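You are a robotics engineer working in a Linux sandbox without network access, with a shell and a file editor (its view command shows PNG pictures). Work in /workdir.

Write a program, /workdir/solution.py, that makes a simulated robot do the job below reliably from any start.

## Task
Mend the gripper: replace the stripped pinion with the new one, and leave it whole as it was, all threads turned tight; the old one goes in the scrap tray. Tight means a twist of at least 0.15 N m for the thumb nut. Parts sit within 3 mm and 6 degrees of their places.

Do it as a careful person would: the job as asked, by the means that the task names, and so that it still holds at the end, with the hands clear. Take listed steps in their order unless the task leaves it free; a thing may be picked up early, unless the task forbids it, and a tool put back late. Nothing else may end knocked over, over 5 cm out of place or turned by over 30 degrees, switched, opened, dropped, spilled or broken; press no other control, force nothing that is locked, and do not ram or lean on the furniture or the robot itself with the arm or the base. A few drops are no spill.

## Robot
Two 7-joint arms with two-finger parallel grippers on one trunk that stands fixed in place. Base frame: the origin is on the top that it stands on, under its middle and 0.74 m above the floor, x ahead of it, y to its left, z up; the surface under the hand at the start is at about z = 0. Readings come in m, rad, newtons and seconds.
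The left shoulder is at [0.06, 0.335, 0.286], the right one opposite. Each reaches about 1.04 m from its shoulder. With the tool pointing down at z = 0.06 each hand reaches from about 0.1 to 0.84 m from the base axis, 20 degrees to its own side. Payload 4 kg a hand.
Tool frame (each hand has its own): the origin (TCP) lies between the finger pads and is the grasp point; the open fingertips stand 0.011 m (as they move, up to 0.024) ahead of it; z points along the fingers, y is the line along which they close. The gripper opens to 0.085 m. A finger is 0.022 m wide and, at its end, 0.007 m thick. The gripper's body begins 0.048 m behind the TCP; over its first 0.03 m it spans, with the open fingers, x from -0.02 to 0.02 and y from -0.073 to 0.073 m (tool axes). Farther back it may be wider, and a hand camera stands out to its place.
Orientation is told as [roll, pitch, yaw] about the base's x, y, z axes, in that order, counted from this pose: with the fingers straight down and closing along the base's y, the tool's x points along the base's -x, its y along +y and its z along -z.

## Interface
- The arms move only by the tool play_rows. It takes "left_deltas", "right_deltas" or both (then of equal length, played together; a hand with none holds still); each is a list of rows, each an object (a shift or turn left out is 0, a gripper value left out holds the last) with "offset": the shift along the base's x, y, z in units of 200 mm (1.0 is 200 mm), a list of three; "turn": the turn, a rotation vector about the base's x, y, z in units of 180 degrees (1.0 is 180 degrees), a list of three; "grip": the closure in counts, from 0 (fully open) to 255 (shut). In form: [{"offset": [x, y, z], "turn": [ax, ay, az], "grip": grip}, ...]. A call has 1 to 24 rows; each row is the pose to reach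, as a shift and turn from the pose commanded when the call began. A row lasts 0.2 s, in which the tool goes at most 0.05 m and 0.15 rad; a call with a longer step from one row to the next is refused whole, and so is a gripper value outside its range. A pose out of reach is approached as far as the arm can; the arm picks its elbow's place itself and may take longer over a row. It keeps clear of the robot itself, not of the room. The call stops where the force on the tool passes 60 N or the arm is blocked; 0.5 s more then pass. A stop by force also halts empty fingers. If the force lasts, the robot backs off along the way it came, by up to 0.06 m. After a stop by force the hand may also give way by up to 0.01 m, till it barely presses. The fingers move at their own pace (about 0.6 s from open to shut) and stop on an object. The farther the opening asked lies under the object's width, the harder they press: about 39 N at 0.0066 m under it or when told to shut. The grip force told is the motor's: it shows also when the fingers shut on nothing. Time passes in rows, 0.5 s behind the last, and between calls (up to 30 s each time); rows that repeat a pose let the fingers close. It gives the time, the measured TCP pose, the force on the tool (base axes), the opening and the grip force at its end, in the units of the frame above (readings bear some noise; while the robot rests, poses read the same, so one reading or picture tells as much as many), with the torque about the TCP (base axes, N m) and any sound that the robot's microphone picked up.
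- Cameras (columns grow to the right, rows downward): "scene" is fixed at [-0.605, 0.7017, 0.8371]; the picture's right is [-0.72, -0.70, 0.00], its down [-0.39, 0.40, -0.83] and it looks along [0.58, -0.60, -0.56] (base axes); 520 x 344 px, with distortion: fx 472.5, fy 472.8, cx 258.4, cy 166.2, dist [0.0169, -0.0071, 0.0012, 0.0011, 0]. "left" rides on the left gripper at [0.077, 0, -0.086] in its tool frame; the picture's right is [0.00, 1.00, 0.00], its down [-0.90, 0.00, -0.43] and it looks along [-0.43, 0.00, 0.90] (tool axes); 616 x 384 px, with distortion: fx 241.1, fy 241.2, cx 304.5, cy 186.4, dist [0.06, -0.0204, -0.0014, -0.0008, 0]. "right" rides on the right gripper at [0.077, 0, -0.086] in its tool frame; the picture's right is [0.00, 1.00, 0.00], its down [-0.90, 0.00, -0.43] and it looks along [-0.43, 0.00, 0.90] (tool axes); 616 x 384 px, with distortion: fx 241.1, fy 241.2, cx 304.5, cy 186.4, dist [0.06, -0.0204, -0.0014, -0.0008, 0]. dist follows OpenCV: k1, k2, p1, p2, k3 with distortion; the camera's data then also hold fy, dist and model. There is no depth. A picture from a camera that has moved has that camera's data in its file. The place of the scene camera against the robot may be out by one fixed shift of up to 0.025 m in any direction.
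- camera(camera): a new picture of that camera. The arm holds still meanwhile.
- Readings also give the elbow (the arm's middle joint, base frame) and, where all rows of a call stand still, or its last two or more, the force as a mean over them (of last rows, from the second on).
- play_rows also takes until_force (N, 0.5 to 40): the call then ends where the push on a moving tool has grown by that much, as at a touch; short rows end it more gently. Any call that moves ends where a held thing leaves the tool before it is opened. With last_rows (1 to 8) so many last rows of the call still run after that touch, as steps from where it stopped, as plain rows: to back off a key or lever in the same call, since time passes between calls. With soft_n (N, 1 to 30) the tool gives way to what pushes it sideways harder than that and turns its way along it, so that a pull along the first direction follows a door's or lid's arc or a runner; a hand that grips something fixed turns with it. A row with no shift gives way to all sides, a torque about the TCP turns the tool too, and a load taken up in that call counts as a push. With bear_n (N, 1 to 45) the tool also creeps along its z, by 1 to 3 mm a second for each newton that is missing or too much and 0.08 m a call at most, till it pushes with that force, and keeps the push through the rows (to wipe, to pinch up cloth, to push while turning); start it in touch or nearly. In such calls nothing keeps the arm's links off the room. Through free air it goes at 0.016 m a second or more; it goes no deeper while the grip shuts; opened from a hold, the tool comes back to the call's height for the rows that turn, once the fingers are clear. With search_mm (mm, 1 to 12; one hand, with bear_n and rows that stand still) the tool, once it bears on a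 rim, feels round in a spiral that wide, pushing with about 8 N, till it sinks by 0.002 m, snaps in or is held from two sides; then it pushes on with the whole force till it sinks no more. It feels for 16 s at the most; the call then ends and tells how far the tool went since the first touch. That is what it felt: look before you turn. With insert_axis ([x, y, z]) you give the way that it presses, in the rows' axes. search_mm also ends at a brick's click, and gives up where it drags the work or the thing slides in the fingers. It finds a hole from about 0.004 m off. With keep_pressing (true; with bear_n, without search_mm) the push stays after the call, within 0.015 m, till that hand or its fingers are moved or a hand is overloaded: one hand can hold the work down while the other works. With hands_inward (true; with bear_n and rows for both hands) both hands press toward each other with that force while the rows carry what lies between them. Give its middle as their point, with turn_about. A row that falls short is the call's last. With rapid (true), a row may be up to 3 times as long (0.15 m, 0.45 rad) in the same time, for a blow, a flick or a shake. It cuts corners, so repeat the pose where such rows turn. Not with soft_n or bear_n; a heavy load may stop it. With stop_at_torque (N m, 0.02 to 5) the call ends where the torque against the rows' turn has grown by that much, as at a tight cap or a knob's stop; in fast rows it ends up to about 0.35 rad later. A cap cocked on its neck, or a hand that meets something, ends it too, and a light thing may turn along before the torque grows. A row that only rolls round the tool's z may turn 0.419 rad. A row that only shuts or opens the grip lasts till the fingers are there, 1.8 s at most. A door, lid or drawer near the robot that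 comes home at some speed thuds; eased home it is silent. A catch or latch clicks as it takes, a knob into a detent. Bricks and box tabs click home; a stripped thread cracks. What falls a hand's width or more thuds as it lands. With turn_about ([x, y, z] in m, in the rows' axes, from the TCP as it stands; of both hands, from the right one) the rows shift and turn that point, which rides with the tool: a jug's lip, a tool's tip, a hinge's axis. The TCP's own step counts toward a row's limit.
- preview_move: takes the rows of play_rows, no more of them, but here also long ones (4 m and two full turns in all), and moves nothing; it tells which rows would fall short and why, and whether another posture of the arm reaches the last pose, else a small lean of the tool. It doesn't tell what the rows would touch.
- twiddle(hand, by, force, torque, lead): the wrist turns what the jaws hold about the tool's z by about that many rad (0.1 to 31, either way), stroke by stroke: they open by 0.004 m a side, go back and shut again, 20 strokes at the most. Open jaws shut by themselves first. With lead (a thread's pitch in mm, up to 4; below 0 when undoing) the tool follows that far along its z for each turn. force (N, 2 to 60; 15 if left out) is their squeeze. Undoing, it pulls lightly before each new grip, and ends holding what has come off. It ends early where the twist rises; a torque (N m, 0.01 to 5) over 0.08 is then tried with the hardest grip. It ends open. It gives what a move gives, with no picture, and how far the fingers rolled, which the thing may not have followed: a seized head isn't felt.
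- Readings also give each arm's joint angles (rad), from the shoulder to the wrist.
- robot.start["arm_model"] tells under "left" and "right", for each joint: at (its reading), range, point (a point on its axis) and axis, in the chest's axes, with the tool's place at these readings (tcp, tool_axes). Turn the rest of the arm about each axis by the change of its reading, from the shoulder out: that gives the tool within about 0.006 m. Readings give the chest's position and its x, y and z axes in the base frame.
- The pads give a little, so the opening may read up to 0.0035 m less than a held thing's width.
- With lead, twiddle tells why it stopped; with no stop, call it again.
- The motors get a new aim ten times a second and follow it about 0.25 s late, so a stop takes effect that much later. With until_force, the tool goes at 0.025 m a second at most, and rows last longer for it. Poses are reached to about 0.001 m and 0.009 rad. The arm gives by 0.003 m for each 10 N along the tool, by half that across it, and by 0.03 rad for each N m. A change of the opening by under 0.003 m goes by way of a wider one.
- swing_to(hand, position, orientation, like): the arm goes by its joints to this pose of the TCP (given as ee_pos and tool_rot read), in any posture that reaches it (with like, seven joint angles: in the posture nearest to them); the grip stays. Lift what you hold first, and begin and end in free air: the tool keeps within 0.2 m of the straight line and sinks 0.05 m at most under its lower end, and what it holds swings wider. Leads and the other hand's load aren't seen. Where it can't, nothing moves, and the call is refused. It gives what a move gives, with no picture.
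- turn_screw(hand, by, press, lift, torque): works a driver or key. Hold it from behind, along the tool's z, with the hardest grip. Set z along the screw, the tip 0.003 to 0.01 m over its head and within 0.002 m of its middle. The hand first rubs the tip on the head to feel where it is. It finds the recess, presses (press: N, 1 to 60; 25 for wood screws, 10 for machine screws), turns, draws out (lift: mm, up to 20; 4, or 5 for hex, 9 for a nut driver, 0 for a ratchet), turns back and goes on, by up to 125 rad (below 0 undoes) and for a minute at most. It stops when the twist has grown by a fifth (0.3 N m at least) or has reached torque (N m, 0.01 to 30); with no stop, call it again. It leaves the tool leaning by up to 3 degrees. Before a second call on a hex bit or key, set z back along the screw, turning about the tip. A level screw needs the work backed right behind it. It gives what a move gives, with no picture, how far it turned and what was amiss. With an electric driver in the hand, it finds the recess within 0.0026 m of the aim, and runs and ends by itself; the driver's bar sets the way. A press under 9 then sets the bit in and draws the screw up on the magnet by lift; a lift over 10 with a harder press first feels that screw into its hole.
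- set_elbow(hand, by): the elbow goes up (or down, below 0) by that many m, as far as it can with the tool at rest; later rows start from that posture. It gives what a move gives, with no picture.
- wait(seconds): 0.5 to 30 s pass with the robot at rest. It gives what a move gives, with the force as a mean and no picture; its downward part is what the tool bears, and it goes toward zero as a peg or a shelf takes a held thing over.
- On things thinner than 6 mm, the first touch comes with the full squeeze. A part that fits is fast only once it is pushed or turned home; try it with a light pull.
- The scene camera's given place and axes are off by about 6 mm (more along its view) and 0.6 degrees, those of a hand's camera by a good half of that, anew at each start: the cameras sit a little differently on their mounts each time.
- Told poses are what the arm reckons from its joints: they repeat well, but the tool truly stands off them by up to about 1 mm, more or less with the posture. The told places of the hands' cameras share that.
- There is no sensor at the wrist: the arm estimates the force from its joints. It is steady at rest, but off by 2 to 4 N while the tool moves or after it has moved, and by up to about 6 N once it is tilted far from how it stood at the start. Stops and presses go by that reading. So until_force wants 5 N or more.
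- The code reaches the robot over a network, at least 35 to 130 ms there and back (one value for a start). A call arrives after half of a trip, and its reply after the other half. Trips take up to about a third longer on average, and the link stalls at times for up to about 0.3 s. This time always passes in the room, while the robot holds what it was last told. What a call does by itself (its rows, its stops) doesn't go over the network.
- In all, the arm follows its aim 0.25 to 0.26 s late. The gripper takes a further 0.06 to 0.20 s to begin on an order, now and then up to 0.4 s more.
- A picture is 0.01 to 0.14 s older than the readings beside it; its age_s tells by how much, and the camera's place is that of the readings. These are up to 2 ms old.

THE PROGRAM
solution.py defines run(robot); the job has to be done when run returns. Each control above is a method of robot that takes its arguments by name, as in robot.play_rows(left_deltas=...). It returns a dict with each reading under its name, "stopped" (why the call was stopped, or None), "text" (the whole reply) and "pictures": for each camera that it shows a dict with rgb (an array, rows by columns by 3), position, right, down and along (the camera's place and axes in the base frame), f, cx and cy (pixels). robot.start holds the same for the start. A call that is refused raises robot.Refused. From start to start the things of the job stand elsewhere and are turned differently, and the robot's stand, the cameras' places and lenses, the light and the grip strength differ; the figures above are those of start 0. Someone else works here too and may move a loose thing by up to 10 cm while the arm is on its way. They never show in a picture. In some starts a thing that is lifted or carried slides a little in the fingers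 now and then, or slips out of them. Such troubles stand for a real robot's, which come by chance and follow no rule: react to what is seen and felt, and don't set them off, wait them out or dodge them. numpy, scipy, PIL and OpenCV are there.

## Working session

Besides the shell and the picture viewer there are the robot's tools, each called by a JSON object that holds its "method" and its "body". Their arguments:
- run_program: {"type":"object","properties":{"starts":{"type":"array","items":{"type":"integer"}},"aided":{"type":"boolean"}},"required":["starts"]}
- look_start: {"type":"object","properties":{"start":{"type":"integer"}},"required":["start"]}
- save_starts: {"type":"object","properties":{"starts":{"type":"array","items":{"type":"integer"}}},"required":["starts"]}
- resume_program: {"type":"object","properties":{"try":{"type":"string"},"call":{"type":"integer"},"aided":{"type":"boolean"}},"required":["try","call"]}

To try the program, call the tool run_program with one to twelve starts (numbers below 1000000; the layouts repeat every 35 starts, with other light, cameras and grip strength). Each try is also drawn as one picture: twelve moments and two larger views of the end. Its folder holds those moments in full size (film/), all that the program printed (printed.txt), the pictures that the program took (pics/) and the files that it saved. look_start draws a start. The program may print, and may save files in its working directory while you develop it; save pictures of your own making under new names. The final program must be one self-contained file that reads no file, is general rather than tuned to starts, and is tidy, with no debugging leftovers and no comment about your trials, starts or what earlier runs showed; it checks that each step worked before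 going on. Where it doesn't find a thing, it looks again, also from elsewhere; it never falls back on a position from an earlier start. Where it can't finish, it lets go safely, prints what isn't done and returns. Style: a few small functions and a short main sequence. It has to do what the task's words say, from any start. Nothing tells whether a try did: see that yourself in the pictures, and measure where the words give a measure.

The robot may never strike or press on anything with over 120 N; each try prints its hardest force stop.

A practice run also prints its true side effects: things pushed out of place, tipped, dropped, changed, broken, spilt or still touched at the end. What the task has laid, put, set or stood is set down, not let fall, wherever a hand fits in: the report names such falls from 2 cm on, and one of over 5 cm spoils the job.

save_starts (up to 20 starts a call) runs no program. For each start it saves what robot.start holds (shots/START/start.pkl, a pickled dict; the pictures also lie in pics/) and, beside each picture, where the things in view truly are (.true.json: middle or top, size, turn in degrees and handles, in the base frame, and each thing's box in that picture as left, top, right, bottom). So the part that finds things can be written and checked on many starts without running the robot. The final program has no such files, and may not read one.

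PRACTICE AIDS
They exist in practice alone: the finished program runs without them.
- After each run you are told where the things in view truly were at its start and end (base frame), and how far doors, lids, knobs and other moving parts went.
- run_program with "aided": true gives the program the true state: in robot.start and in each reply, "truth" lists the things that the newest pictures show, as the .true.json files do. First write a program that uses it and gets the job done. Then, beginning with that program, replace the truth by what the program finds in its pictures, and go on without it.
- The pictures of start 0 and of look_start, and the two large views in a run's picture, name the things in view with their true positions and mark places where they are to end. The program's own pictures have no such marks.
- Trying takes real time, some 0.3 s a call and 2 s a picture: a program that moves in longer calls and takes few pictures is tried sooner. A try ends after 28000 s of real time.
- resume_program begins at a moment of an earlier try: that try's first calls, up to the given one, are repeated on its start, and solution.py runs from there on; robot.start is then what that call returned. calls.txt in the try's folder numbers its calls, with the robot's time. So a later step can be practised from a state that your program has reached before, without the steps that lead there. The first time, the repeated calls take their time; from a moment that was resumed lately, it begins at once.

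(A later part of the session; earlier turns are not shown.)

```bash
cd /workdir && cat src/d_room.py src/e_kin.py src/f_arm.py
```

```text
# ------------------------------------------------------------------ the room

# Opposite corners of blocks that cover the gripper and the tray.
BLOCKS = {GRIPPER.name: [((-0.07, -0.05, -1), (0.07, 0.034, 0.031)), ((-0.043, -0.023, 0), (0.043, 0.023, 0.054)),
                         ((-0.027, -0.097, -1), (0.027, 0, 0.03)), ((-0.025, 0, -1), (0.025, 0.063, 0.05))],
          TRAY.name: [((-0.065, -0.05, -1), (0.065, 0.05, 0.03))]}


def column_gap(points, x, y, radius, top):
    out, up = length(points[..., :2] - (x, y)) - radius, points[..., 2] - top
    return np.hypot(np.maximum(out, 0), np.maximum(up, 0)) + np.minimum(np.maximum(out, up), 0)


def block_gap(points, low, high):
    out = np.maximum(low - points, points - high)
    return length(np.maximum(out, 0)) + np.minimum(out.max(-1), 0)


def robot_gaps(points):
    """Distances to the robot's mast and to the bases of its arms."""
    mast = np.minimum.reduce([column_gap(points, 0, 0, 0.025, 1.2), column_gap(points, 0, 0, 0.047, 0.1),
                              block_gap(points, (-0.11, -0.035, 0.09), (0.07, 0.035, 0.135))])
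    return [mast] + [column_gap(points, 0.06, y, 0.048, 0.335) for y in (-0.33, 0.33)]


def find_leaflet(views, free, work):
    """The leaflet's pose: a sheet with red drawings that faces the work and leans back from it."""
    face = np.array([(x, -0.0965 + 0.51 * z, z) for x in np.linspace(-0.195, 0.195, 7) for z in (0.012, 0.1, 0.2)])
    under = np.array([(x, y, 0) for x in np.linspace(-0.2, 0.2, 9) for y in (-0.085, -0.03)])
    around = np.array([(x, -0.11, 0) for x in np.linspace(-0.2, 0.2, 12)]
                      + [(x, y, 0) for x in (-0.225, 0.225) for y in (-0.09, -0.06, -0.03)])
    free = cv2.GaussianBlur(free.astype(np.float32), (0, 0), 1.5)
    maps = [(view, view.open * view.mask("pale"), view.open * cv2.GaussianBlur(view.mask("red"), (0, 0), 12))
            for view in views]

    def score(poses):
        turns = spin(poses[:, 2:] * Z).transpose(0, 2, 1)
        sheet, *ground = (poses[:, None] * (1, 1, 0) + points @ turns for points in (face, under, around))
        seen, pale, red = np.sum([[view.read(image, sheet).mean(1) for image in (view.open, *images)]
                                  for view, *images in maps], axis=0) + [[0.3], [0], [0]]
        inside, outside = (cv2.remap(free, np.float32((g - GROUND[0, 0])[..., :2] / CELL), None,
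                                     cv2.INTER_LINEAR).mean(1) for g in ground)
        facing = np.sum((poses * (1, 1, 0) - work) * turns[:, 1], axis=1) > 0
        return facing * pale / seen * np.minimum(red / seen / 0.04, 1) * (outside - 3 * inside)

    slope = np.dstack(np.gradient(cv2.GaussianBlur(free, (0, 0), 4))[::-1])
    rim = np.abs(free - 0.5) < 0.15
    back = -unit(slope[rim])
    poses = np.c_[GROUND[rim][:, :2] + 0.0965 * back, np.arctan2(-back[:, 0], back[:, 1])]
    poses = np.array([start + climb(lambda steps: score(start + steps), np.array([0.06, 0.06, 0.2]), 400)
                      for start in poses[np.argsort(-score(poses))[:240:20]]])
    best = poses[score(poses).argmax()]
    return upright([*best[:2], 0], best[2]) if score(poses).max() > 0.03 else None


class Room:
    """Where the table is free, what stands on it, and the wall behind it."""

    def __init__(self):
        self.free = np.zeros(GROUND.shape[:2], bool)
        self.leaflet = self.wall = None
        self.places, self.astray, self.refused = {}, {}, []

    def learn(self, views):
        for view in views:
            if not view.doubt:
                table = (from_above(view, "table") > 0.5).astype(np.uint8)
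                self.free |= cv2.morphologyEx(table, cv2.MORPH_OPEN, np.ones((5, 5))) > 0
        if GRIPPER.name in self.places and not self.leaflet:
            self.leaflet = find_leaflet(views, self.free, self.places[GRIPPER.name].p)
        if self.leaflet:
            table = GROUND[cv2.erode(self.free.astype(np.uint8), np.ones((11, 11))) > 0]
            backs = [spin(turn * Z) @ self.leaflet.R[:, 1] for turn in np.arange(-0.45, 0.45, 0.02)]
            back = min(backs, key=lambda way: np.ptp(table @ way))
            self.wall = back, max((table @ back).max() + 0.05, self.leaflet.p @ back + 0.12)

    def gaps(self, points):
        """Distances to everything tall."""
        gaps = robot_gaps(points)
        if self.leaflet:
            local = self.leaflet.inverse().at(points)
            slope = (local - (0, -0.0965, 0)) @ (0, -0.891, 0.454)
            gaps.append(np.maximum(block_gap(local, (-0.22, -0.1, -1), (0.22, 0.1, 0.27)), slope - 0.005))
            gaps.append(self.wall[1] - points @ self.wall[0])
        return gaps

    def low_gaps(self, points):
        """Distances to the table, the gripper and the tray."""
        gaps = [points[..., 2]]
        for name, blocks in BLOCKS.items():
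            if name in self.places:
                local = self.places[name].inverse().at(points)
                gaps.append(np.minimum.reduce([block_gap(local, *block) for block in blocks]))
        return gaps

    def clutter_gaps(self, points, skip):
        """Distances to all that is known to stand on the table, but for the part named."""
        gaps = [*self.gaps(points), *self.low_gaps(points)[1:]]
        for name, pose in self.places.items():
            if name != skip and name in PARTS:
                size = np.array(PARTS[name].grip.size)
                gaps.append(block_gap(pose.inverse().at(points), -size, size))
        return np.minimum.reduce(gaps)

    def room_at(self, skip):
        """For each cell, how far it is to anything that stands on the table or to the table's edge."""
        room = cv2.distanceTransform(self.free.astype(np.uint8), cv2.DIST_L2, 5) * CELL
        return np.minimum.reduce([room, *self.gaps(GROUND + 0.04 * Z), self.clutter_gaps(GROUND, skip)])

    def possible(self, thing):
        """The cells at which the thing may stand."""
        if thing.grip:
            return self.clutter_gaps(GROUND + 0.005 * Z, thing.name) > 0.006
        return np.minimum.reduce(self.gaps(GROUND + 0.015 * Z)) > 0.02


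# ------------------------------------------------------------------ the arms' postures

SIDES = {"left": 1.0, "right": -1.0}
SHOULDER, UPPER_ARM, FOREARM, HAND = np.array([0.06, 0.335, 0.286]), 0.4208, 0.3143, 0.3095
MAST = np.zeros(3)
JOINT_LIMITS = np.array([3.05, 2.19, 3.05, 2.53, 3.05, 2.04, 3.05])
SWIVELS = np.linspace(-1.35, 1.35, 19)
HALF_TURN = np.diag([-1.0, -1.0, 1.0])
# Balls (x, y, z, radius) in the tool's frame that cover the hand; the first is the fingers' end.
HAND_BALLS = np.array([(0, 0, 0.012, 0.026), (0, 0.042, -0.05, 0.028), (0, -0.042, -0.05, 0.028),
                       (0.077, 0, -0.095, 0.028), (0.055, 0, -0.165, 0.03), (-0.045, 0, -0.085, 0.025),
                       *[(0, 0, -z, 0.046) for z in (0.1, 0.15, 0.2, 0.255, 0.31)]])
RADII = np.r_[HAND_BALLS[:, 3], np.full(13, 0.046)]


def zyz_angles(turns, flip_beyond):
    first, last = np.arctan2(turns[:, 1, 2], turns[:, 0, 2]), np.arctan2(turns[:, 2, 1], -turns[:, 2, 0])
    angles = np.c_[first, np.arccos(np.clip(turns[:, 2, 2], -1, 1)), last]
    flip = np.any(np.abs(angles) > flip_beyond, axis=1, keepdims=True)
    return np.where(flip, wrapped(angles * (1, -1, 1) + (np.pi, 0, np.pi)), angles)


def postures(hand, tool):
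    """Joint angles that reach the pose, one row for each swivel of the elbow; None if out of reach."""
    mirror = np.array([1, SIDES[hand], 1])
    axes = tool.R * np.outer(mirror, mirror)
    reach = tool.p * mirror - HAND * axes[:, 2] - SHOULDER
    span = length(reach)
    if not 0.15 < span < UPPER_ARM + FOREARM - 0.002:
        return None
    ahead = reach / span
    out = unit(np.cross(Z, ahead))
    bend = np.outer(np.cos(SWIVELS), np.cross(ahead, out)) + np.outer(np.sin(SWIVELS), out)
    along = (UPPER_ARM ** 2 - FOREARM ** 2 + span ** 2) / (2 * span)
    elbow = along * ahead + np.sqrt(UPPER_ARM ** 2 - along ** 2) * bend
    upper, fore, hinge = unit(elbow), unit(reach - elbow), np.cross(bend, ahead)
    shoulder = zyz_angles(np.stack([np.cross(hinge, upper), hinge, upper], 2), (9, 9, np.pi / 2))
    wrist = zyz_angles(np.stack([np.cross(hinge, fore), hinge, fore], 1) @ axes @ HALF_TURN, (2.2, 9, 9))
    return np.c_[shoulder * (-1, 1, 1), np.arccos(np.sum(upper * fore, 1)), wrist]


def links(joints):
    """The left arm's upper arm, forearm and tool axes, for each row of joint angles."""
    upper = Rotation.from_euler("ZYZ", joints[:, :3] * (-1, 1, 1)).as_matrix()
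    fore = upper @ spin(joints[:, 3:4] * Y)
    tool = fore @ Rotation.from_euler("ZYZ", joints[:, 4:]).as_matrix() @ HALF_TURN
    return UPPER_ARM * upper[:, None, :, 2], FOREARM * fore[:, None, :, 2], tool


def tool_at(hand, joints):
    mirror = np.array([1, SIDES[hand], 1])
    upper, fore, axes = map(np.squeeze, links(joints[None]))
    return Pose((SHOULDER + upper + fore + HAND * axes[:, 2]) * mirror, axes * np.outer(mirror, mirror))


def balls(hand, joints):
    """The middles of the balls that cover hand and arm, for each row of joint angles."""
    upper, fore, tool = links(joints)
    points = np.hstack([upper + fore + (HAND_BALLS[:, :3] + HAND * Z) @ tool.transpose(0, 2, 1),
                        upper + fore * np.linspace(0, 0.85, 7)[:, None], upper * np.linspace(0.4, 0.9, 6)[:, None]])
    return (SHOULDER + points) * (1, SIDES[hand], 1)


def strains(room, hand, joints):
    """How near each posture is to obstacles and joint limits: each that is met adds one."""
    points = balls(hand, joints)
    other_arm = column_gap(points, SHOULDER[0], -SIDES[hand] * SHOULDER[1], 0.05, 0.76)
    gaps = [(gap - RADII).min(1) / 0.016 for gap in (*room.gaps(points), other_arm)]
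    gaps += [(gap - RADII)[:, 1:].min(1) / 0.008 for gap in room.low_gaps(points)]
    slack = np.c_[JOINT_LIMITS - np.abs(joints), joints[:, 3] - 0.1] / 0.11
    return np.exp(-np.maximum(np.c_[np.transpose(gaps), slack], -6)).sum(1)


def best_posture(room, hand, tool):
    """The least strain with which the hand reaches the pose, and the joint angles for it."""
    joints = postures(hand, tool)
    if joints is None:
        return 999.0, None
    cost = strains(room, hand, joints) + 0.1 * SWIVELS ** 2 + 0.025 * joints[:, 6] ** 2
    return cost.min(), joints[cost.argmin()]


def strain(room, hand, *tools):
    return max(best_posture(room, hand, tool)[0] for tool in tools)


def between(start, end, pace, turn_pace):
    """Poses in even steps from just after start to end."""
    step = start.step_to(end)
    count = int(np.ceil(max(length(step[:3]) / pace, length(step[3:]) / turn_pace, 1)))
    return [start.nudged(step * k / count) for k in range(1, count + 1)]


def path_strain(room, hand, corners, limit=999.0):
    worst = 0.0
    for start, end in zip(corners, corners[1:]):
        for tool in between(start, end, 0.04, 0.35):
            worst = max(worst, strain(room, hand, tool))
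            if worst > limit:
                return worst
    return worst


def pointing_down(p, yaw, tilt=0.0):
    """The tool's pose at p; a tilt raises the camera's side of the hand."""
    return Pose(np.array(p, float), spin(yaw * Z) @ spin(tilt * Y) @ TOOL_DOWN)


def heading(tool):
    return np.arctan2(-tool.R[0, 1], tool.R[1, 1])


def facing_out(hand, p, tilt=0.0):
    """The pose at p, pointing down, at which the wrist is in the middle of its range."""
    away = p - SHOULDER * (1, SIDES[hand], 1)
    return pointing_down(p, np.arctan2(away[1], away[0]) + np.pi, tilt)


def twist(hand, tool):
    """How far the wrist is wound from the middle of its range."""
    return wrapped(heading(tool) - heading(facing_out(hand, tool.p)))


def azimuth(hand, p):
    """In which direction a place lies from the shoulder: 0 is ahead, and the arm's own side is positive."""
    return np.arctan2(SIDES[hand] * p[1] - SHOULDER[1], p[0] - SHOULDER[0])


def outward(hand, direction, radius):
    """A high pose in that direction from the shoulder."""
    place = SHOULDER * (1, 1, 0) + radius * spin(direction * Z) @ X + 0.42 * Z
    return facing_out(hand, place * (1, SIDES[hand], 1))


def legs(corners, longest):
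    """Postures in steps that turn no joint but the last by more than `longest`."""
    return np.vstack([np.linspace(start, end, int(np.abs(end - start)[:6].max() / longest) + 2)[1:]
                      for start, end in zip(corners, corners[1:])])


def joint_way(room, hand, start, end):
    """The cost of a swing and the postures on its way; the arm tucks itself in where it has to."""
    first, last = (best_posture(room, hand, outward(hand, azimuth(hand, tool_at(hand, joints).p), 0.15))[1]
                   for joints in (start, end))
    ways = [start, end], [start, first, end], [start, last, end], [start, first, last, end]
    cost, way = min(((strains(room, hand, legs(way, 0.1)).max() + 0.08 * len(way), way) for way in ways), key=cost_of)
    return cost, legs(way, 1.2)


def cost_of(option):
    return option[0]


# ------------------------------------------------------------------ moving an arm

HIGH = 0.37        # the TCP's height for swings, over everything on the table
EASY = 0.9         # a strain up to which a pose needs no second thought


def backed(tool, by):
    return tool.shifted(-by * tool.R[:, 2])


def corners_of(x, y, z):
    return np.array([(a, b, c) for a in x for b in y for c in z])


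class Arm:
    """One arm with its gripper and camera."""

    def __init__(self, robot, hand, room):
        self.robot, self.hand, self.room, self.reply = robot, hand, room, robot.start
        self.pose = self.measured()
        self.held, self.trail = None, []
        self.mounts, self.lens, self.view = [], None, None

    def reading(self, name):
        return self.reply[f"{self.hand}_{name}"]

    def measured(self):
        turn = Rotation.from_euler("xyz", self.reading("tool_rot")).as_matrix()
        return Pose(np.array(self.reading("ee_pos")), turn @ TOOL_DOWN)

    @property
    def opening(self):
        return self.reading("gripper_width")

    @property
    def joints(self):
        return np.array(self.reading("joint angles"))

    @property
    def wound(self):
        """The wrist's twist, which may be over half a turn."""
        joint = -SIDES[self.hand] * self.joints[6]
        return joint + wrapped(twist(self.hand, self.pose) - joint)

    def call(self, control, aim=None, **arguments):
        """Run a control and keep track of the commanded pose. Gives the reason of a stop, if any."""
        try:
            self.reply = getattr(self.robot, control)(**arguments)
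        except self.robot.Refused as refusal:
            raise Unreachable(f"{control} was refused: {refusal}")
        stop = self.reply["stopped"] or next((key for key in self.reply if "out of reach" in key), "")
        self.pose = self.measured()
        if aim and not stop and length(aim.p - self.pose.p) < 0.002:
            self.pose = aim.towards(self.pose, 0.25)
        return stop

    def rows(self, tools):
        steps = [self.pose.step_to(tool) for tool in tools]
        return [{"offset": list(step[:3] / 0.2), "turn": list(step[3:] / np.pi)} for step in steps]

    def play(self, tools, closure=None, **options):
        rows = [row if closure is None else dict(row, grip=closure) for row in self.rows(tools)]
        stop = self.call("play_rows", tools[-1], **{f"{self.hand}_deltas": rows}, **options)
        self.check_hold()
        return stop

    def check_hold(self):
        if self.held and self.opening < self.held.thing.grip.width - 0.005:
            name, self.held = self.held.thing.name, None
            self.room.astray[name] = self.pose.p * (1, 1, 0)
            raise Setback(f"the {name} slipped out of the fingers")

    def move(self, *corners, pace=0.04, slack=0.0):
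        """Go by these poses; the arm's reach may leave it `slack` short of the last."""
        tools = [tool for start, end in zip((self.pose, *corners), corners)
                 for tool in between(start, end, pace, 0.13)]
        for first in range(0, len(tools), 24):
            stop = self.play(tools[first:first + 24])
            if stop and not ("out of reach" in stop and length(self.pose.p - tools[-1].p) < slack):
                raise Setback(f"the {self.hand} arm was stopped: {stop}")

    def feel(self, goal, force=6):
        """Go to the goal slowly, or until the tool meets something. Gives the distance left."""
        way = unit(goal.p - self.pose.p)
        self.play(between(self.pose, goal, 0.005, 0.1)[:24], until_force=force)
        return (goal.p - self.pose.p) @ way

    def roll_to(self, tool):
        """Spin the wrist on the spot to the heading of a pose nearby, and go there."""
        angle = twist(self.hand, tool) - self.wound
        self.play([self.pose.turned(turn * Z) for turn in np.linspace(0, angle, int(abs(angle) / 0.38) + 2)[1:]])
        self.move(tool)

    def open(self, width):
        self.held = None
        self.play([self.pose], closure=int(np.clip(round(255 * (1 - width / 0.085)), 0, 255)))

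    def shuts_on(self, thing):
        self.play([self.pose], closure=255)
        return abs(self.opening - thing.grip.width) < 0.003

    def shut_on(self, thing):
        if not self.shuts_on(thing):
            raise Setback(f"the fingers missed the {thing.name}")

    def grasp(self, hold):
        self.shut_on(hold.thing)
        self.held = hold

    def reaches(self, corners):
        reply = self.robot.preview_move(**{f"{self.hand}_deltas": self.rows(corners)})
        return not any("would fall short" in key for key in reply)

    def routes(self, goal):
        """Ways to the goal that do not wind the wrist past its end, the short ones first."""
        ends = np.array([(*tool.p, np.arcsin(tool.R[2, 0]), twist(self.hand, tool)) for tool in (self.pose, goal)])
        ends[0, 4] = self.wound
        if np.ptp(ends[:, 4]) < 2.2:
            yield [goal]
        ends[:, 2] = ends[:, 2].max()
        shifts = corners_of(*[(0, -0.06, 0.06, -0.13, 0.13)] * 2, (0, 0.06, 0.14))
        for shift in sorted(shifts, key=lambda shift: length(shift * (1, 1, 3))):
            for share in 1.0, 0.3:
                yield [facing_out(self.hand, via[:3] + shift, via[3]).turned(share * via[4] * Z)
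                       for via in np.linspace(*ends, 4)[1:3]] + [goal]

    def go_low(self, goal):
        """Go to a pose without rising much, if there is such a way. Tells whether there was."""
        limit = max(EASY, strain(self.room, self.hand, self.pose, goal) + 0.3)
        clear = (route for route in self.routes(goal)
                 if path_strain(self.room, self.hand, [self.pose, *route], limit) <= limit)
        route = next(filter(self.reaches, islice(clear, 6)), None)
        if route:
            self.trail = [*route[::-1], self.pose]
            self.move(*route, pace=0.03 if self.held else 0.04)
        return bool(route)

    def retreat(self):
        """Leave a place with no room overhead by the way the arm came. Tells whether it did."""
        trail, self.trail = self.trail, []
        above = self.pose.shifted((HIGH - self.pose.p[2]) * Z)
        if trail and path_strain(self.room, self.hand, [self.pose, above]) > EASY and self.reaches(trail):
            self.move(*trail)
            return True
        return False

    def travel(self, goal):
        """Go to a pose clear of the table: low and direct if possible, else over the top."""
        if self.pose.p[2] < HIGH - 0.03 and (self.go_low(goal) or self.retreat() and self.go_low(goal)):
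            return
        self.room.refused.append((self.hand, goal))
        self.swing(self.perch(goal), best_posture(self.room, self.hand, goal)[1])
        if not self.reaches([goal]):
            raise Unreachable(f"the {self.hand} arm cannot reach {goal.p.round(2)}")
        self.room.refused.pop()
        self.move(goal)

    def perch(self, tool):
        """A high pose with a clear straight way to this one."""
        best, least = None, np.inf
        for shift in corners_of(*[(0, -0.08, 0.08, -0.17, 0.17)] * 2, [max(0, HIGH - tool.p[2])]):
            for high in (tool.shifted(shift), pointing_down(tool.p + shift, heading(tool))):
                extra = 2 * length(shift[:2])
                cost = extra + strain(self.room, self.hand, high)
                cost += path_strain(self.room, self.hand, [tool, high], least - cost)
                if cost < least:
                    best, least = high, cost
        return best

    def swing(self, goal, near=None):
        """Rise, then swing to a high pose, in an easy posture that is not far from `near`."""
        self.retreat()
        if self.pose.p[2] < HIGH - 0.01:
            self.move(self.perch(self.pose), slack=0.05)
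        joints = postures(self.hand, goal)
        if joints is None:
            raise Unreachable(f"the {self.hand} arm cannot reach {goal.p.round(2)}")
        bias = SWIVELS ** 2 if near is None else np.sum((joints - near)[:, [0, 2]] ** 2, axis=1)
        end = joints[np.argmin(strains(self.room, self.hand, joints) + 0.2 * bias)]
        for via in joint_way(self.room, self.hand, self.joints, end)[1][:-1]:
            self.swing_to(tool_at(self.hand, via), via)
        self.swing_to(goal, end)

    def swing_to(self, goal, like):
        angles = Rotation.from_matrix(goal.R @ TOOL_DOWN).as_euler("xyz")
        stop = self.call("swing_to", goal, hand=self.hand, position=list(goal.p), orientation=list(angles),
                         like=list(like))
        self.check_hold()
        if stop:
            raise Setback(f"the {self.hand} arm was stopped: {stop}")

    def look(self):
        self.view = view = View(self.robot.camera(camera=self.hand)["pictures"][self.hand])
        self.mounts.append(self.measured().inverse() @ view.told)
        view.open[350:] = 0
        self.correct(view)
        return view

    def correct(self, view):
        """Put the camera where the fingers show it to be, and leave the hand out of the picture."""
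        if self.lens is None:
            return
        first = self.mounts[0]
        mount = first.nudged(np.mean([first.step_to(mount) for mount in self.mounts], axis=0))
        view.tool = view.told @ mount.inverse()
        view.camera = view.tool @ self.lens
        half, tip = self.opening / 2, fingertip(self.opening)
        for side in (-1, 1):
            pad = corners_of((-0.013, 0.011), side * (half + np.array([-0.001, 0.01])), (tip + 0.002, tip - 0.04))
            links = corners_of((-0.02, 0.02), side * (half + np.array([0, 0.035])), (tip - 0.04, -0.065))
            view.hide(view.tool.at(pad))
            view.hide(view.tool.at(np.vstack([links, [(0.005, side * (half + 0.013), tip)]])))
        if self.held:
            x, y, z = np.array(self.held.thing.grip.size) + 0.002
            view.hide((view.tool @ self.held.tool.inverse()).at(corners_of((-x, x), (-y, y), (-0.002, z))))

    def calibrate(self, views):
        """Find where the camera sits on the hand from pictures of its open fingers."""
        blend = copy.copy(views[0])
        blend.rgb, blend.camera = np.mean([view.rgb for view in views], axis=0), self.mounts[0]
        blend.open = np.ones_like(blend.open)
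        outline = [("dark", pads(self.opening))]
        seen, _ = fit(blend, outline, upright((0, 0, 0)), (0.009, 0.009, 0.012, 0, 0, 0), (3, 1.5))
        seen, share = fit(blend, outline, seen, (0.001, 0.001, 0.001, 0, 0, 0.015), (1.4, 0.8))
        self.lens = seen.inverse() @ self.mounts[0] if share > 0.4 else self.mounts[0]
        for view in views:
            self.correct(view)
```

```bash
cd /workdir && cat src/g_plan.py src/h_bench.py
```

```text
# ------------------------------------------------------------------ choosing hand, grip and place

CARRY = 0.06       # how high over the table a part is carried, just clear of the gripper
ANY_TURN = np.arange(12) * np.pi / 6
TILTS = (0.0, 0.25, -0.25, 0.5, -0.5, 0.75, 1.0)

# A way to hold a thing: the tool's pose in the thing's frame, and its tilt.
Hold = namedtuple("Hold", "thing tool tilt")
# A place for a thing, with the turns about the upright that are as good.
Site = namedtuple("Site", "pose turns")
# Who moves a thing, held how, from which pose to which.
Plan = namedtuple("Plan", "cost hand hold source goal")


def hold_of(thing, yaw=0.0, tilt=0.0):
    corner = -np.clip(tilt / 0.5, -1, 1) * 0.007
    tool = pointing_down(Z * (thing.grip.tips + (0.0105 - abs(corner)) * abs(np.sin(tilt))), yaw, tilt)
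    return Hold(thing, tool.shifted(-tool.R @ (corner, 0, fingertip(thing.grip.width))), tilt)


def site_of(thing, pose):
    """Where a part lies, with the turns that change nothing about it."""
    return Site(pose, [0.0] if thing is COVER else ANY_TURN)


def seat_of(room, thing):
    turns = {COVER.name: [0.0]}.get(thing.name, ANY_TURN if thing in NUTS else ANY_TURN[[0, 6]])
    return Site(room.places[GRIPPER.name] @ upright(thing.seat), turns)


def pinch(room, hold, tool):
    """How near the open fingers come to whatever lies round the part."""
    reach, tip = hold.thing.grip.opening / 2 + 0.004, fingertip(hold.thing.grip.opening)
    points = tool.at(corners_of((-0.007, 0.007), (-reach, reach), [tip]))
    return np.exp(min(-(room.clutter_gaps(points, hold.thing.name).min() - 0.004) / 0.002, 2))


def qualms(room, hand, tool):
    """What it costs that the hand has failed to get near this pose before."""
    return 2 * sum(hand == h and length(tool.step_to(other) / np.repeat([0.12, 0.4], 3)) < 1 for h, other in room.refused)


def ease(room, site, options):
    """For each hand and hold: the least strain at the site, and the thing's pose that goes with it."""
    def cost(hand, hold, pose):
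        tool = pose @ hold.tool
        cramped = pinch(room, hold, tool) if pose.p[2] < 0.002 else 0
        return strain(room, hand, tool, backed(tool, 0.07)) + 0.4 * abs(hold.tilt) + qualms(room, hand, tool) + cramped

    poses = [site.pose.turned(turn * Z) for turn in site.turns]
    return [min(((cost(hand, hold, pose), pose) for pose in poses), key=cost_of) for hand, hold in options]


def reach_strain(room, hand, place):
    return min(strain(room, hand, facing_out(hand, place).turned(turn * Z)) for turn in (0, -1.2, 1.2))


def detour(room, hand, start, end):
    """What it costs if a part cannot be carried low and straight between two places."""
    way = np.linspace(start, end, 9)[1:-1] * (1, 1, 0) + (CARRY + 0.03) * Z
    return 0.7 * any(reach_strain(room, hand, place) > 2 * EASY for place in way)


def plans(room, thing, source, goals, tilts=TILTS, hands=tuple(SIDES)):
    """For each goal, the best way to move the thing there from its source."""
    options = [(hand, hold_of(thing, yaw, tilt)) for hand in hands for tilt in tilts
               for yaw in ((0, np.pi) if thing is COVER else (0,))]
    starts = sorted(zip(ease(room, source, options), options), key=lambda pair: pair[0][0])[:6]
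    starts, options = zip(*starts)

    def best(goal):
        extra = {hand: detour(room, hand, source.pose.p, goal.pose.p) for hand in hands}
        return min((Plan(max(start[0], end[0]) + 0.2 * (start[0] + end[0]) + extra[hand], hand, hold, start[1], end[1])
                    for (hand, hold), start, end in zip(options, starts, ease(room, goal, options))), key=cost_of)
    return [best(goal) for goal in goals]


def resting_places(room, thing, hand, most=5):
    """Free places near the gripper at which that hand works easily, the best first."""
    gripper = room.places[GRIPPER.name]
    places, space = GROUND[::4, ::4].reshape(-1, 3), room.room_at(thing.name)[::4, ::4].ravel() - thing.radius
    cost = np.exp(-np.maximum(space - 0.01, -0.04) / 0.011) + 5 * length(places - gripper.p)
    near = np.argsort(cost)[:200]
    places, cost = places[near], cost[near]
    cost += [reach_strain(room, hand, place + 0.04 * Z) for place in places]
    cost += azimuth(hand, places.T) < azimuth(hand, MAST)
    found = []
    for place in places[np.argsort(cost)]:
        if len(found) < most and all(length(place - site.pose.p) > 0.05 for site in found):
            found.append(Site(upright(place, gripper.yaw), ANY_TURN))
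    return found


def best_plan(options, source):
    """The plan of least strain, where a short way counts too."""
    return min(options, key=lambda plan: plan.cost + 2 * length(plan.goal.p - source.p))


def look_pose(gripper, turn):
    """From here the hand's camera sees the whole gripper, and the fingers close across its cover."""
    tool = gripper @ pointing_down(0.115 * Z, turn)
    return tool.shifted(-0.033 * tool.R[:, 0])


def stance(room, hand):
    """The strain of working on the gripper with this hand, and from which of its two ends."""
    gripper = room.places[GRIPPER.name]
    return min((strain(room, hand, look_pose(gripper, turn), gripper @ pointing_down(0.055 * Z, turn))
                + max(sweep(room, hand, gripper.at(nut.seat) + 0.028 * Z)[0] for nut in NUTS), turn)
               for turn in (0.0, np.pi))


def sweep(room, hand, place):
    """The easiest sweep of the wrist at this place: its cost, the yaw of its middle and its width."""
    yaws = np.arange(24) * np.pi / 12
    tools = [pointing_down(place, yaw) for yaw in yaws]
    each = np.array([strain(room, hand, tool) + 3 * max(abs(twist(hand, tool)) - 2.1, 0) for tool in tools])
    options = []
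    for half, extra in (6, 0.0), (4, 0.3), (3, 0.6):
        worst = np.max([np.roll(each, k) for k in range(-half, half + 1)], axis=0)
        options.append((worst.min() + extra, yaws[worst.argmin()], half * 0.5))
    return min(options)


def rest_pose(room, hand, joints):
    """Where an idle arm waits: out to its side, as far as the room allows."""
    def cost(direction):
        there, posture = best_posture(room, hand, outward(hand, direction, 0.28))
        return there + joint_way(room, hand, joints, posture)[0] + 0.5 * abs(direction - np.pi / 2)
    return outward(hand, min(np.arange(-1.2, 2.5, 0.2), key=cost), 0.28)


def viewpoint(room, hand, place):
    """The strain of an easy pose near a place in the air, and that pose."""
    return min(((strain(room, hand, tool) + qualms(room, hand, tool) + 4 * length(tool.p - place), tool)
                for shift in corners_of(*[(0, -0.07, 0.07)] * 2, [0]) for turn in (0, -1.2, 1.2)
                for tool in [facing_out(hand, place + shift).turned(turn * Z)]), key=cost_of)


# ------------------------------------------------------------------ finding and moving things

class Bench:
    """The two arms, and what they know of the things on the table."""

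    def __init__(self, robot):
        self.robot, self.room = robot, Room()
        self.places = self.room.places
        self.arms = {hand: Arm(robot, hand, self.room) for hand in SIDES}
        self.fitted = {part.name for part in (*NUTS, COVER, OLD_PINION)}
        self.parked, self.blanks = set(), []
        self.fitter = self.end = None

    def use(self, hand):
        """That arm, with the other one out of its way."""
        for other in self.arms.values():
            if other.hand != hand and other.hand not in self.parked:
                other.swing(rest_pose(self.room, other.hand, other.joints))
                self.parked.add(other.hand)
        self.parked.discard(hand)
        return self.arms[hand]

    def scene(self):
        return View(self.robot.camera(camera="scene")["pictures"]["scene"], doubt=0.01)

    def survey(self):
        """Look over the table with every camera, and choose the hand that works on the gripper."""
        arms = sorted(self.arms.values(), key=lambda arm: SIDES[arm.hand] * arm.pose.p[1])
        views = {arm: [arm.look()] for arm in arms}
        fixed = [self.scene()]
        for arm in arms:
            arm.move(arm.pose.shifted(max(HIGH - arm.pose.p[2], 0) * Z), slack=0.15)
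        for x, y, z, tilt in (0.30, 0.19, 0.40, 0.0), (0.14, 0.17, 0.42, -0.15):
            for arm in arms:
                arm.swing(pointing_down((x, SIDES[arm.hand] * y, z), np.pi, tilt))
                views[arm].append(arm.look())
        for arm in arms:
            arm.calibrate(views[arm])
        self.parked.clear()
        views = sum(views.values(), fixed + [self.scene()])
        for thing in GRIPPER, TRAY, NEW_PINION:
            self.find(thing, chain([views], self.look_round()))
            self.room.learn(views)
        _, self.end, self.fitter = min((*stance(self.room, hand), hand) for hand in SIDES)

    def look_round(self):
        """Ever new pictures, from all round."""
        for direction in -0.9, -1.7, 0.0, -2.5, 0.9:
            for hand in SIDES:
                if strain(self.room, hand, outward(hand, direction, 0.22)) < 2 * EASY:
                    with suppress(Unreachable):
                        self.use(hand).swing(outward(hand, direction, 0.22))
                    yield [self.arms[hand].look(), self.scene()]

    def look_over(self, place):
        """Pictures from over a place, a near one and a wide one."""
        for height in 0.2, 0.33:
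            options = {hand: viewpoint(self.room, hand, place + height * Z) for hand in SIDES}
            arm = self.use(min(options, key=lambda hand: options[hand][0] + (hand in self.parked)))
            with suppress(Unreachable):
                arm.travel(options[arm.hand][1])
            yield [arm.look()]

    def find(self, thing, looks, cells=True):
        """Locate the thing in the first of these sets of pictures to show it plainly, or else in them all."""
        def rounds(seen=()):
            for views in looks:
                self.room.learn(views)
                seen = *seen, *views
                yield views, PLAIN.get(thing.colour, FAINT)
            yield seen, FAINT

        misses = sum(length(GROUND - place) < 0.03 for name, place in self.blanks if name == thing.name)
        for views, least in rounds():
            for pose in sightings(views, thing, cells & (misses < 2) & self.room.possible(thing), least):
                self.places[thing.name] = pose
                return
        raise Setback(f"the {thing.name} was not found")

    def search(self, thing, place):
        """Look for a thing that has left its place, nearby at first."""
        self.find(thing, chain(self.look_over(place), self.look_round()), length(GROUND - place) < 0.35)

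    def sight(self, arm, thing):
        """Note where the hand's camera shows the thing now. Gives how far that is from where it was."""
        view, was = arm.look(), self.places[thing.name]
        pose = spot(view, thing, was, self.room.possible(thing))
        if pose is None:
            self.blanks.append((thing.name, was.p))
            self.search(thing, was.p)
            return np.inf
        self.places[thing.name] = pose
        self.room.learn([view])
        return length(pose.p - was.p)

    def inspect(self):
        """Bring the working hand over the gripper and see exactly how that stands."""
        for _ in range(5):
            arm = self.use(self.fitter)
            arm.travel(look_pose(self.places[GRIPPER.name], self.end))
            if self.sight(arm, GRIPPER) < 0.012:
                return arm
        raise Setback("the gripper could not be made out")

    def hover(self, arm, tool, height):
        """Go over a pose on the gripper and make sure that this still stands where it was seen."""
        arm.travel(tool.shifted(height * Z))
        view, was = arm.look(), self.places[GRIPPER.name]
        pose = pin_down(view, GRIPPER, was)
        if pose is None or length(pose.p - was.p) > 0.0045 or abs(wrapped(pose.yaw - was.yaw)) > 0.04:
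            raise Setback("the gripper is not where it was")

    def approach(self, thing, goals, **limits):
        """Bring a hand close to a part on the table, in a way that suits one of the goals."""
        for _ in range(6):
            pose = self.places[thing.name]
            plan = best_plan(plans(self.room, thing, site_of(thing, pose), goals, **limits), pose)
            if plan.cost > 10:
                self.blanks += 2 * [(thing.name, pose.p)]
                self.search(thing, self.places[GRIPPER.name].p)
                continue
            arm, turn = self.use(plan.hand), pose.inverse() @ plan.source

            def tool():
                return self.places[thing.name] @ turn @ plan.hold.tool
            arm.open(thing.grip.opening)
            arm.travel(backed(tool(), 0.08))
            if self.sight(arm, thing) < 0.025:
                arm.move(backed(tool(), 0.045))
                if self.sight(arm, thing) < 0.005:
                    return arm, plan, tool()
                self.withdraw(arm)
        raise Setback(f"the {thing.name} could not be made out")

    def fetch(self, thing, goals, **limits):
        """Pick a part up from the table. Gives the arm that holds it and the pose to put it in."""
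        arm, plan, tool = self.approach(thing, goals, **limits)
        self.pick(arm, plan.hold, tool)
        return arm, plan.goal

    def pick(self, arm, hold, tool):
        arm.move(backed(tool, 0.03))
        if arm.feel(tool) > 0.003:
            raise Setback(f"something is in the way of the {hold.thing.name}")
        arm.grasp(hold)
        self.lift(arm)

    def lift(self, arm):
        self.places.pop(arm.held.thing.name, None)
        self.fitted.discard(arm.held.thing.name)
        height = (arm.pose @ arm.held.tool.inverse()).p[2]
        arm.move(arm.pose.shifted(max(CARRY - height, 0) * Z), pace=0.006 if height > 0.01 else 0.02)

    def set_down(self, arm, pose):
        thing, tool = arm.held.thing, pose @ arm.held.tool
        arm.travel(tool.shifted((CARRY - pose.p[2]) * Z))
        arm.move(tool.shifted(0.03 * Z))
        if arm.feel(tool.shifted(-0.005 * Z)) > 0.013:
            self.room.free &= length(GROUND - pose.p) > thing.radius
            raise Setback(f"something is in the way of the {thing.name}")
        self.places[thing.name] = pose
        self.let_go(arm, thing.grip.width + 0.012)

    def put_aside(self, arm, goals=None):
        """Set the held part down at the easiest of some places, by default on the table nearby."""
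        def cost(option):
            step = arm.pose.step_to(option[1] @ arm.held.tool)
            return option[0] + 4 * length(step[:3]) + 0.05 * length(step[3:])

        goals = goals or resting_places(self.room, arm.held.thing, arm.hand)
        self.set_down(arm, min((ease(self.room, goal, [(arm.hand, arm.held)])[0] for goal in goals), key=cost)[1])

    def let_go(self, arm, opening):
        arm.open(opening)
        self.withdraw(arm)

    def withdraw(self, arm):
        if arm.pose.p[2] < 0.1:
            arm.move(backed(arm.pose, min(0.11 - arm.pose.p[2], 0.06)), pace=0.02)

    def tidy(self):
        """After a setback: empty the hands, take them off the work, and find what has gone astray."""
        self.blanks.clear()
        for arm in self.arms.values():
            if arm.held:
                self.lift(arm)
                self.put_aside(arm)
            elif arm.pose.p[2] < 0.1:
                self.let_go(arm, arm.opening + 0.008)
        for name, place in list(self.room.astray.items()):
            self.recover(PARTS[name], place)

    def recover(self, thing, place):
        """Find a part that has fallen, and see to it that it stands on the table."""
        cells = self.room.possible(thing) & (length(GROUND - place) < 0.35)
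        on_the_table = sightings(next(self.look_over(place)), thing, cells, PLAIN[thing.colour])
        if on_the_table or not self.grope(thing, self.landing(thing, place)):
            self.search(thing, place)
            self.withdraw(self.approach(thing, [site_of(thing, self.places[thing.name])])[0])
            del self.room.astray[thing.name]

    def landing(self, thing, place):
        """Where a part shows on the gripper or in the tray. Else its seat: a pale part does not show there."""
        vacant = np.all([length(GROUND - seat_of(self.room, nut).pose.p * (1, 1, 0)) > 0.019
                         for nut in NUTS if nut.name in self.fitted], axis=0)
        for name, height in (GRIPPER.name, thing.seat[2] + 0.003), (TRAY.name, TRAY_FLOOR):
            support = self.places[name]
            if length(support.p - place) < 0.25 and thing.colour != "pale":
                cells = vacant & (block_gap(support.inverse().at(GROUND), *BLOCKS[name][0]) < 0)
                pose = lying_on(*next(self.look_over(support.p)), thing, height, cells)
                if pose:
                    return upright([*pose.p[:2], min(height, 0.03)], pose.yaw if thing is COVER else support.yaw)
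        return seat_of(self.room, thing).pose

    def grope(self, thing, pose):
        """Move a part from what it lies on to the table, feeling for its height. Tells whether it was there."""
        for turn in [0] if thing is COVER else [0, np.pi / 2]:
            site = Site(pose, turn + ANY_TURN[[0, 6]])
            plan = plans(self.room, thing, site, [site], tilts=[0.0])[0]
            arm, tool = self.use(plan.hand), plan.source @ plan.hold.tool
            arm.open(thing.grip.opening)
            arm.travel(backed(tool, 0.06))
            if arm.feel(tool) > 0.002:
                arm.move(backed(arm.pose, 0.002))
            if arm.shuts_on(thing):
                arm.held = plan.hold
                del self.room.astray[thing.name]
                self.lift(arm)
                self.put_aside(arm)
                return True
            self.let_go(arm, thing.grip.opening)
        return False
```

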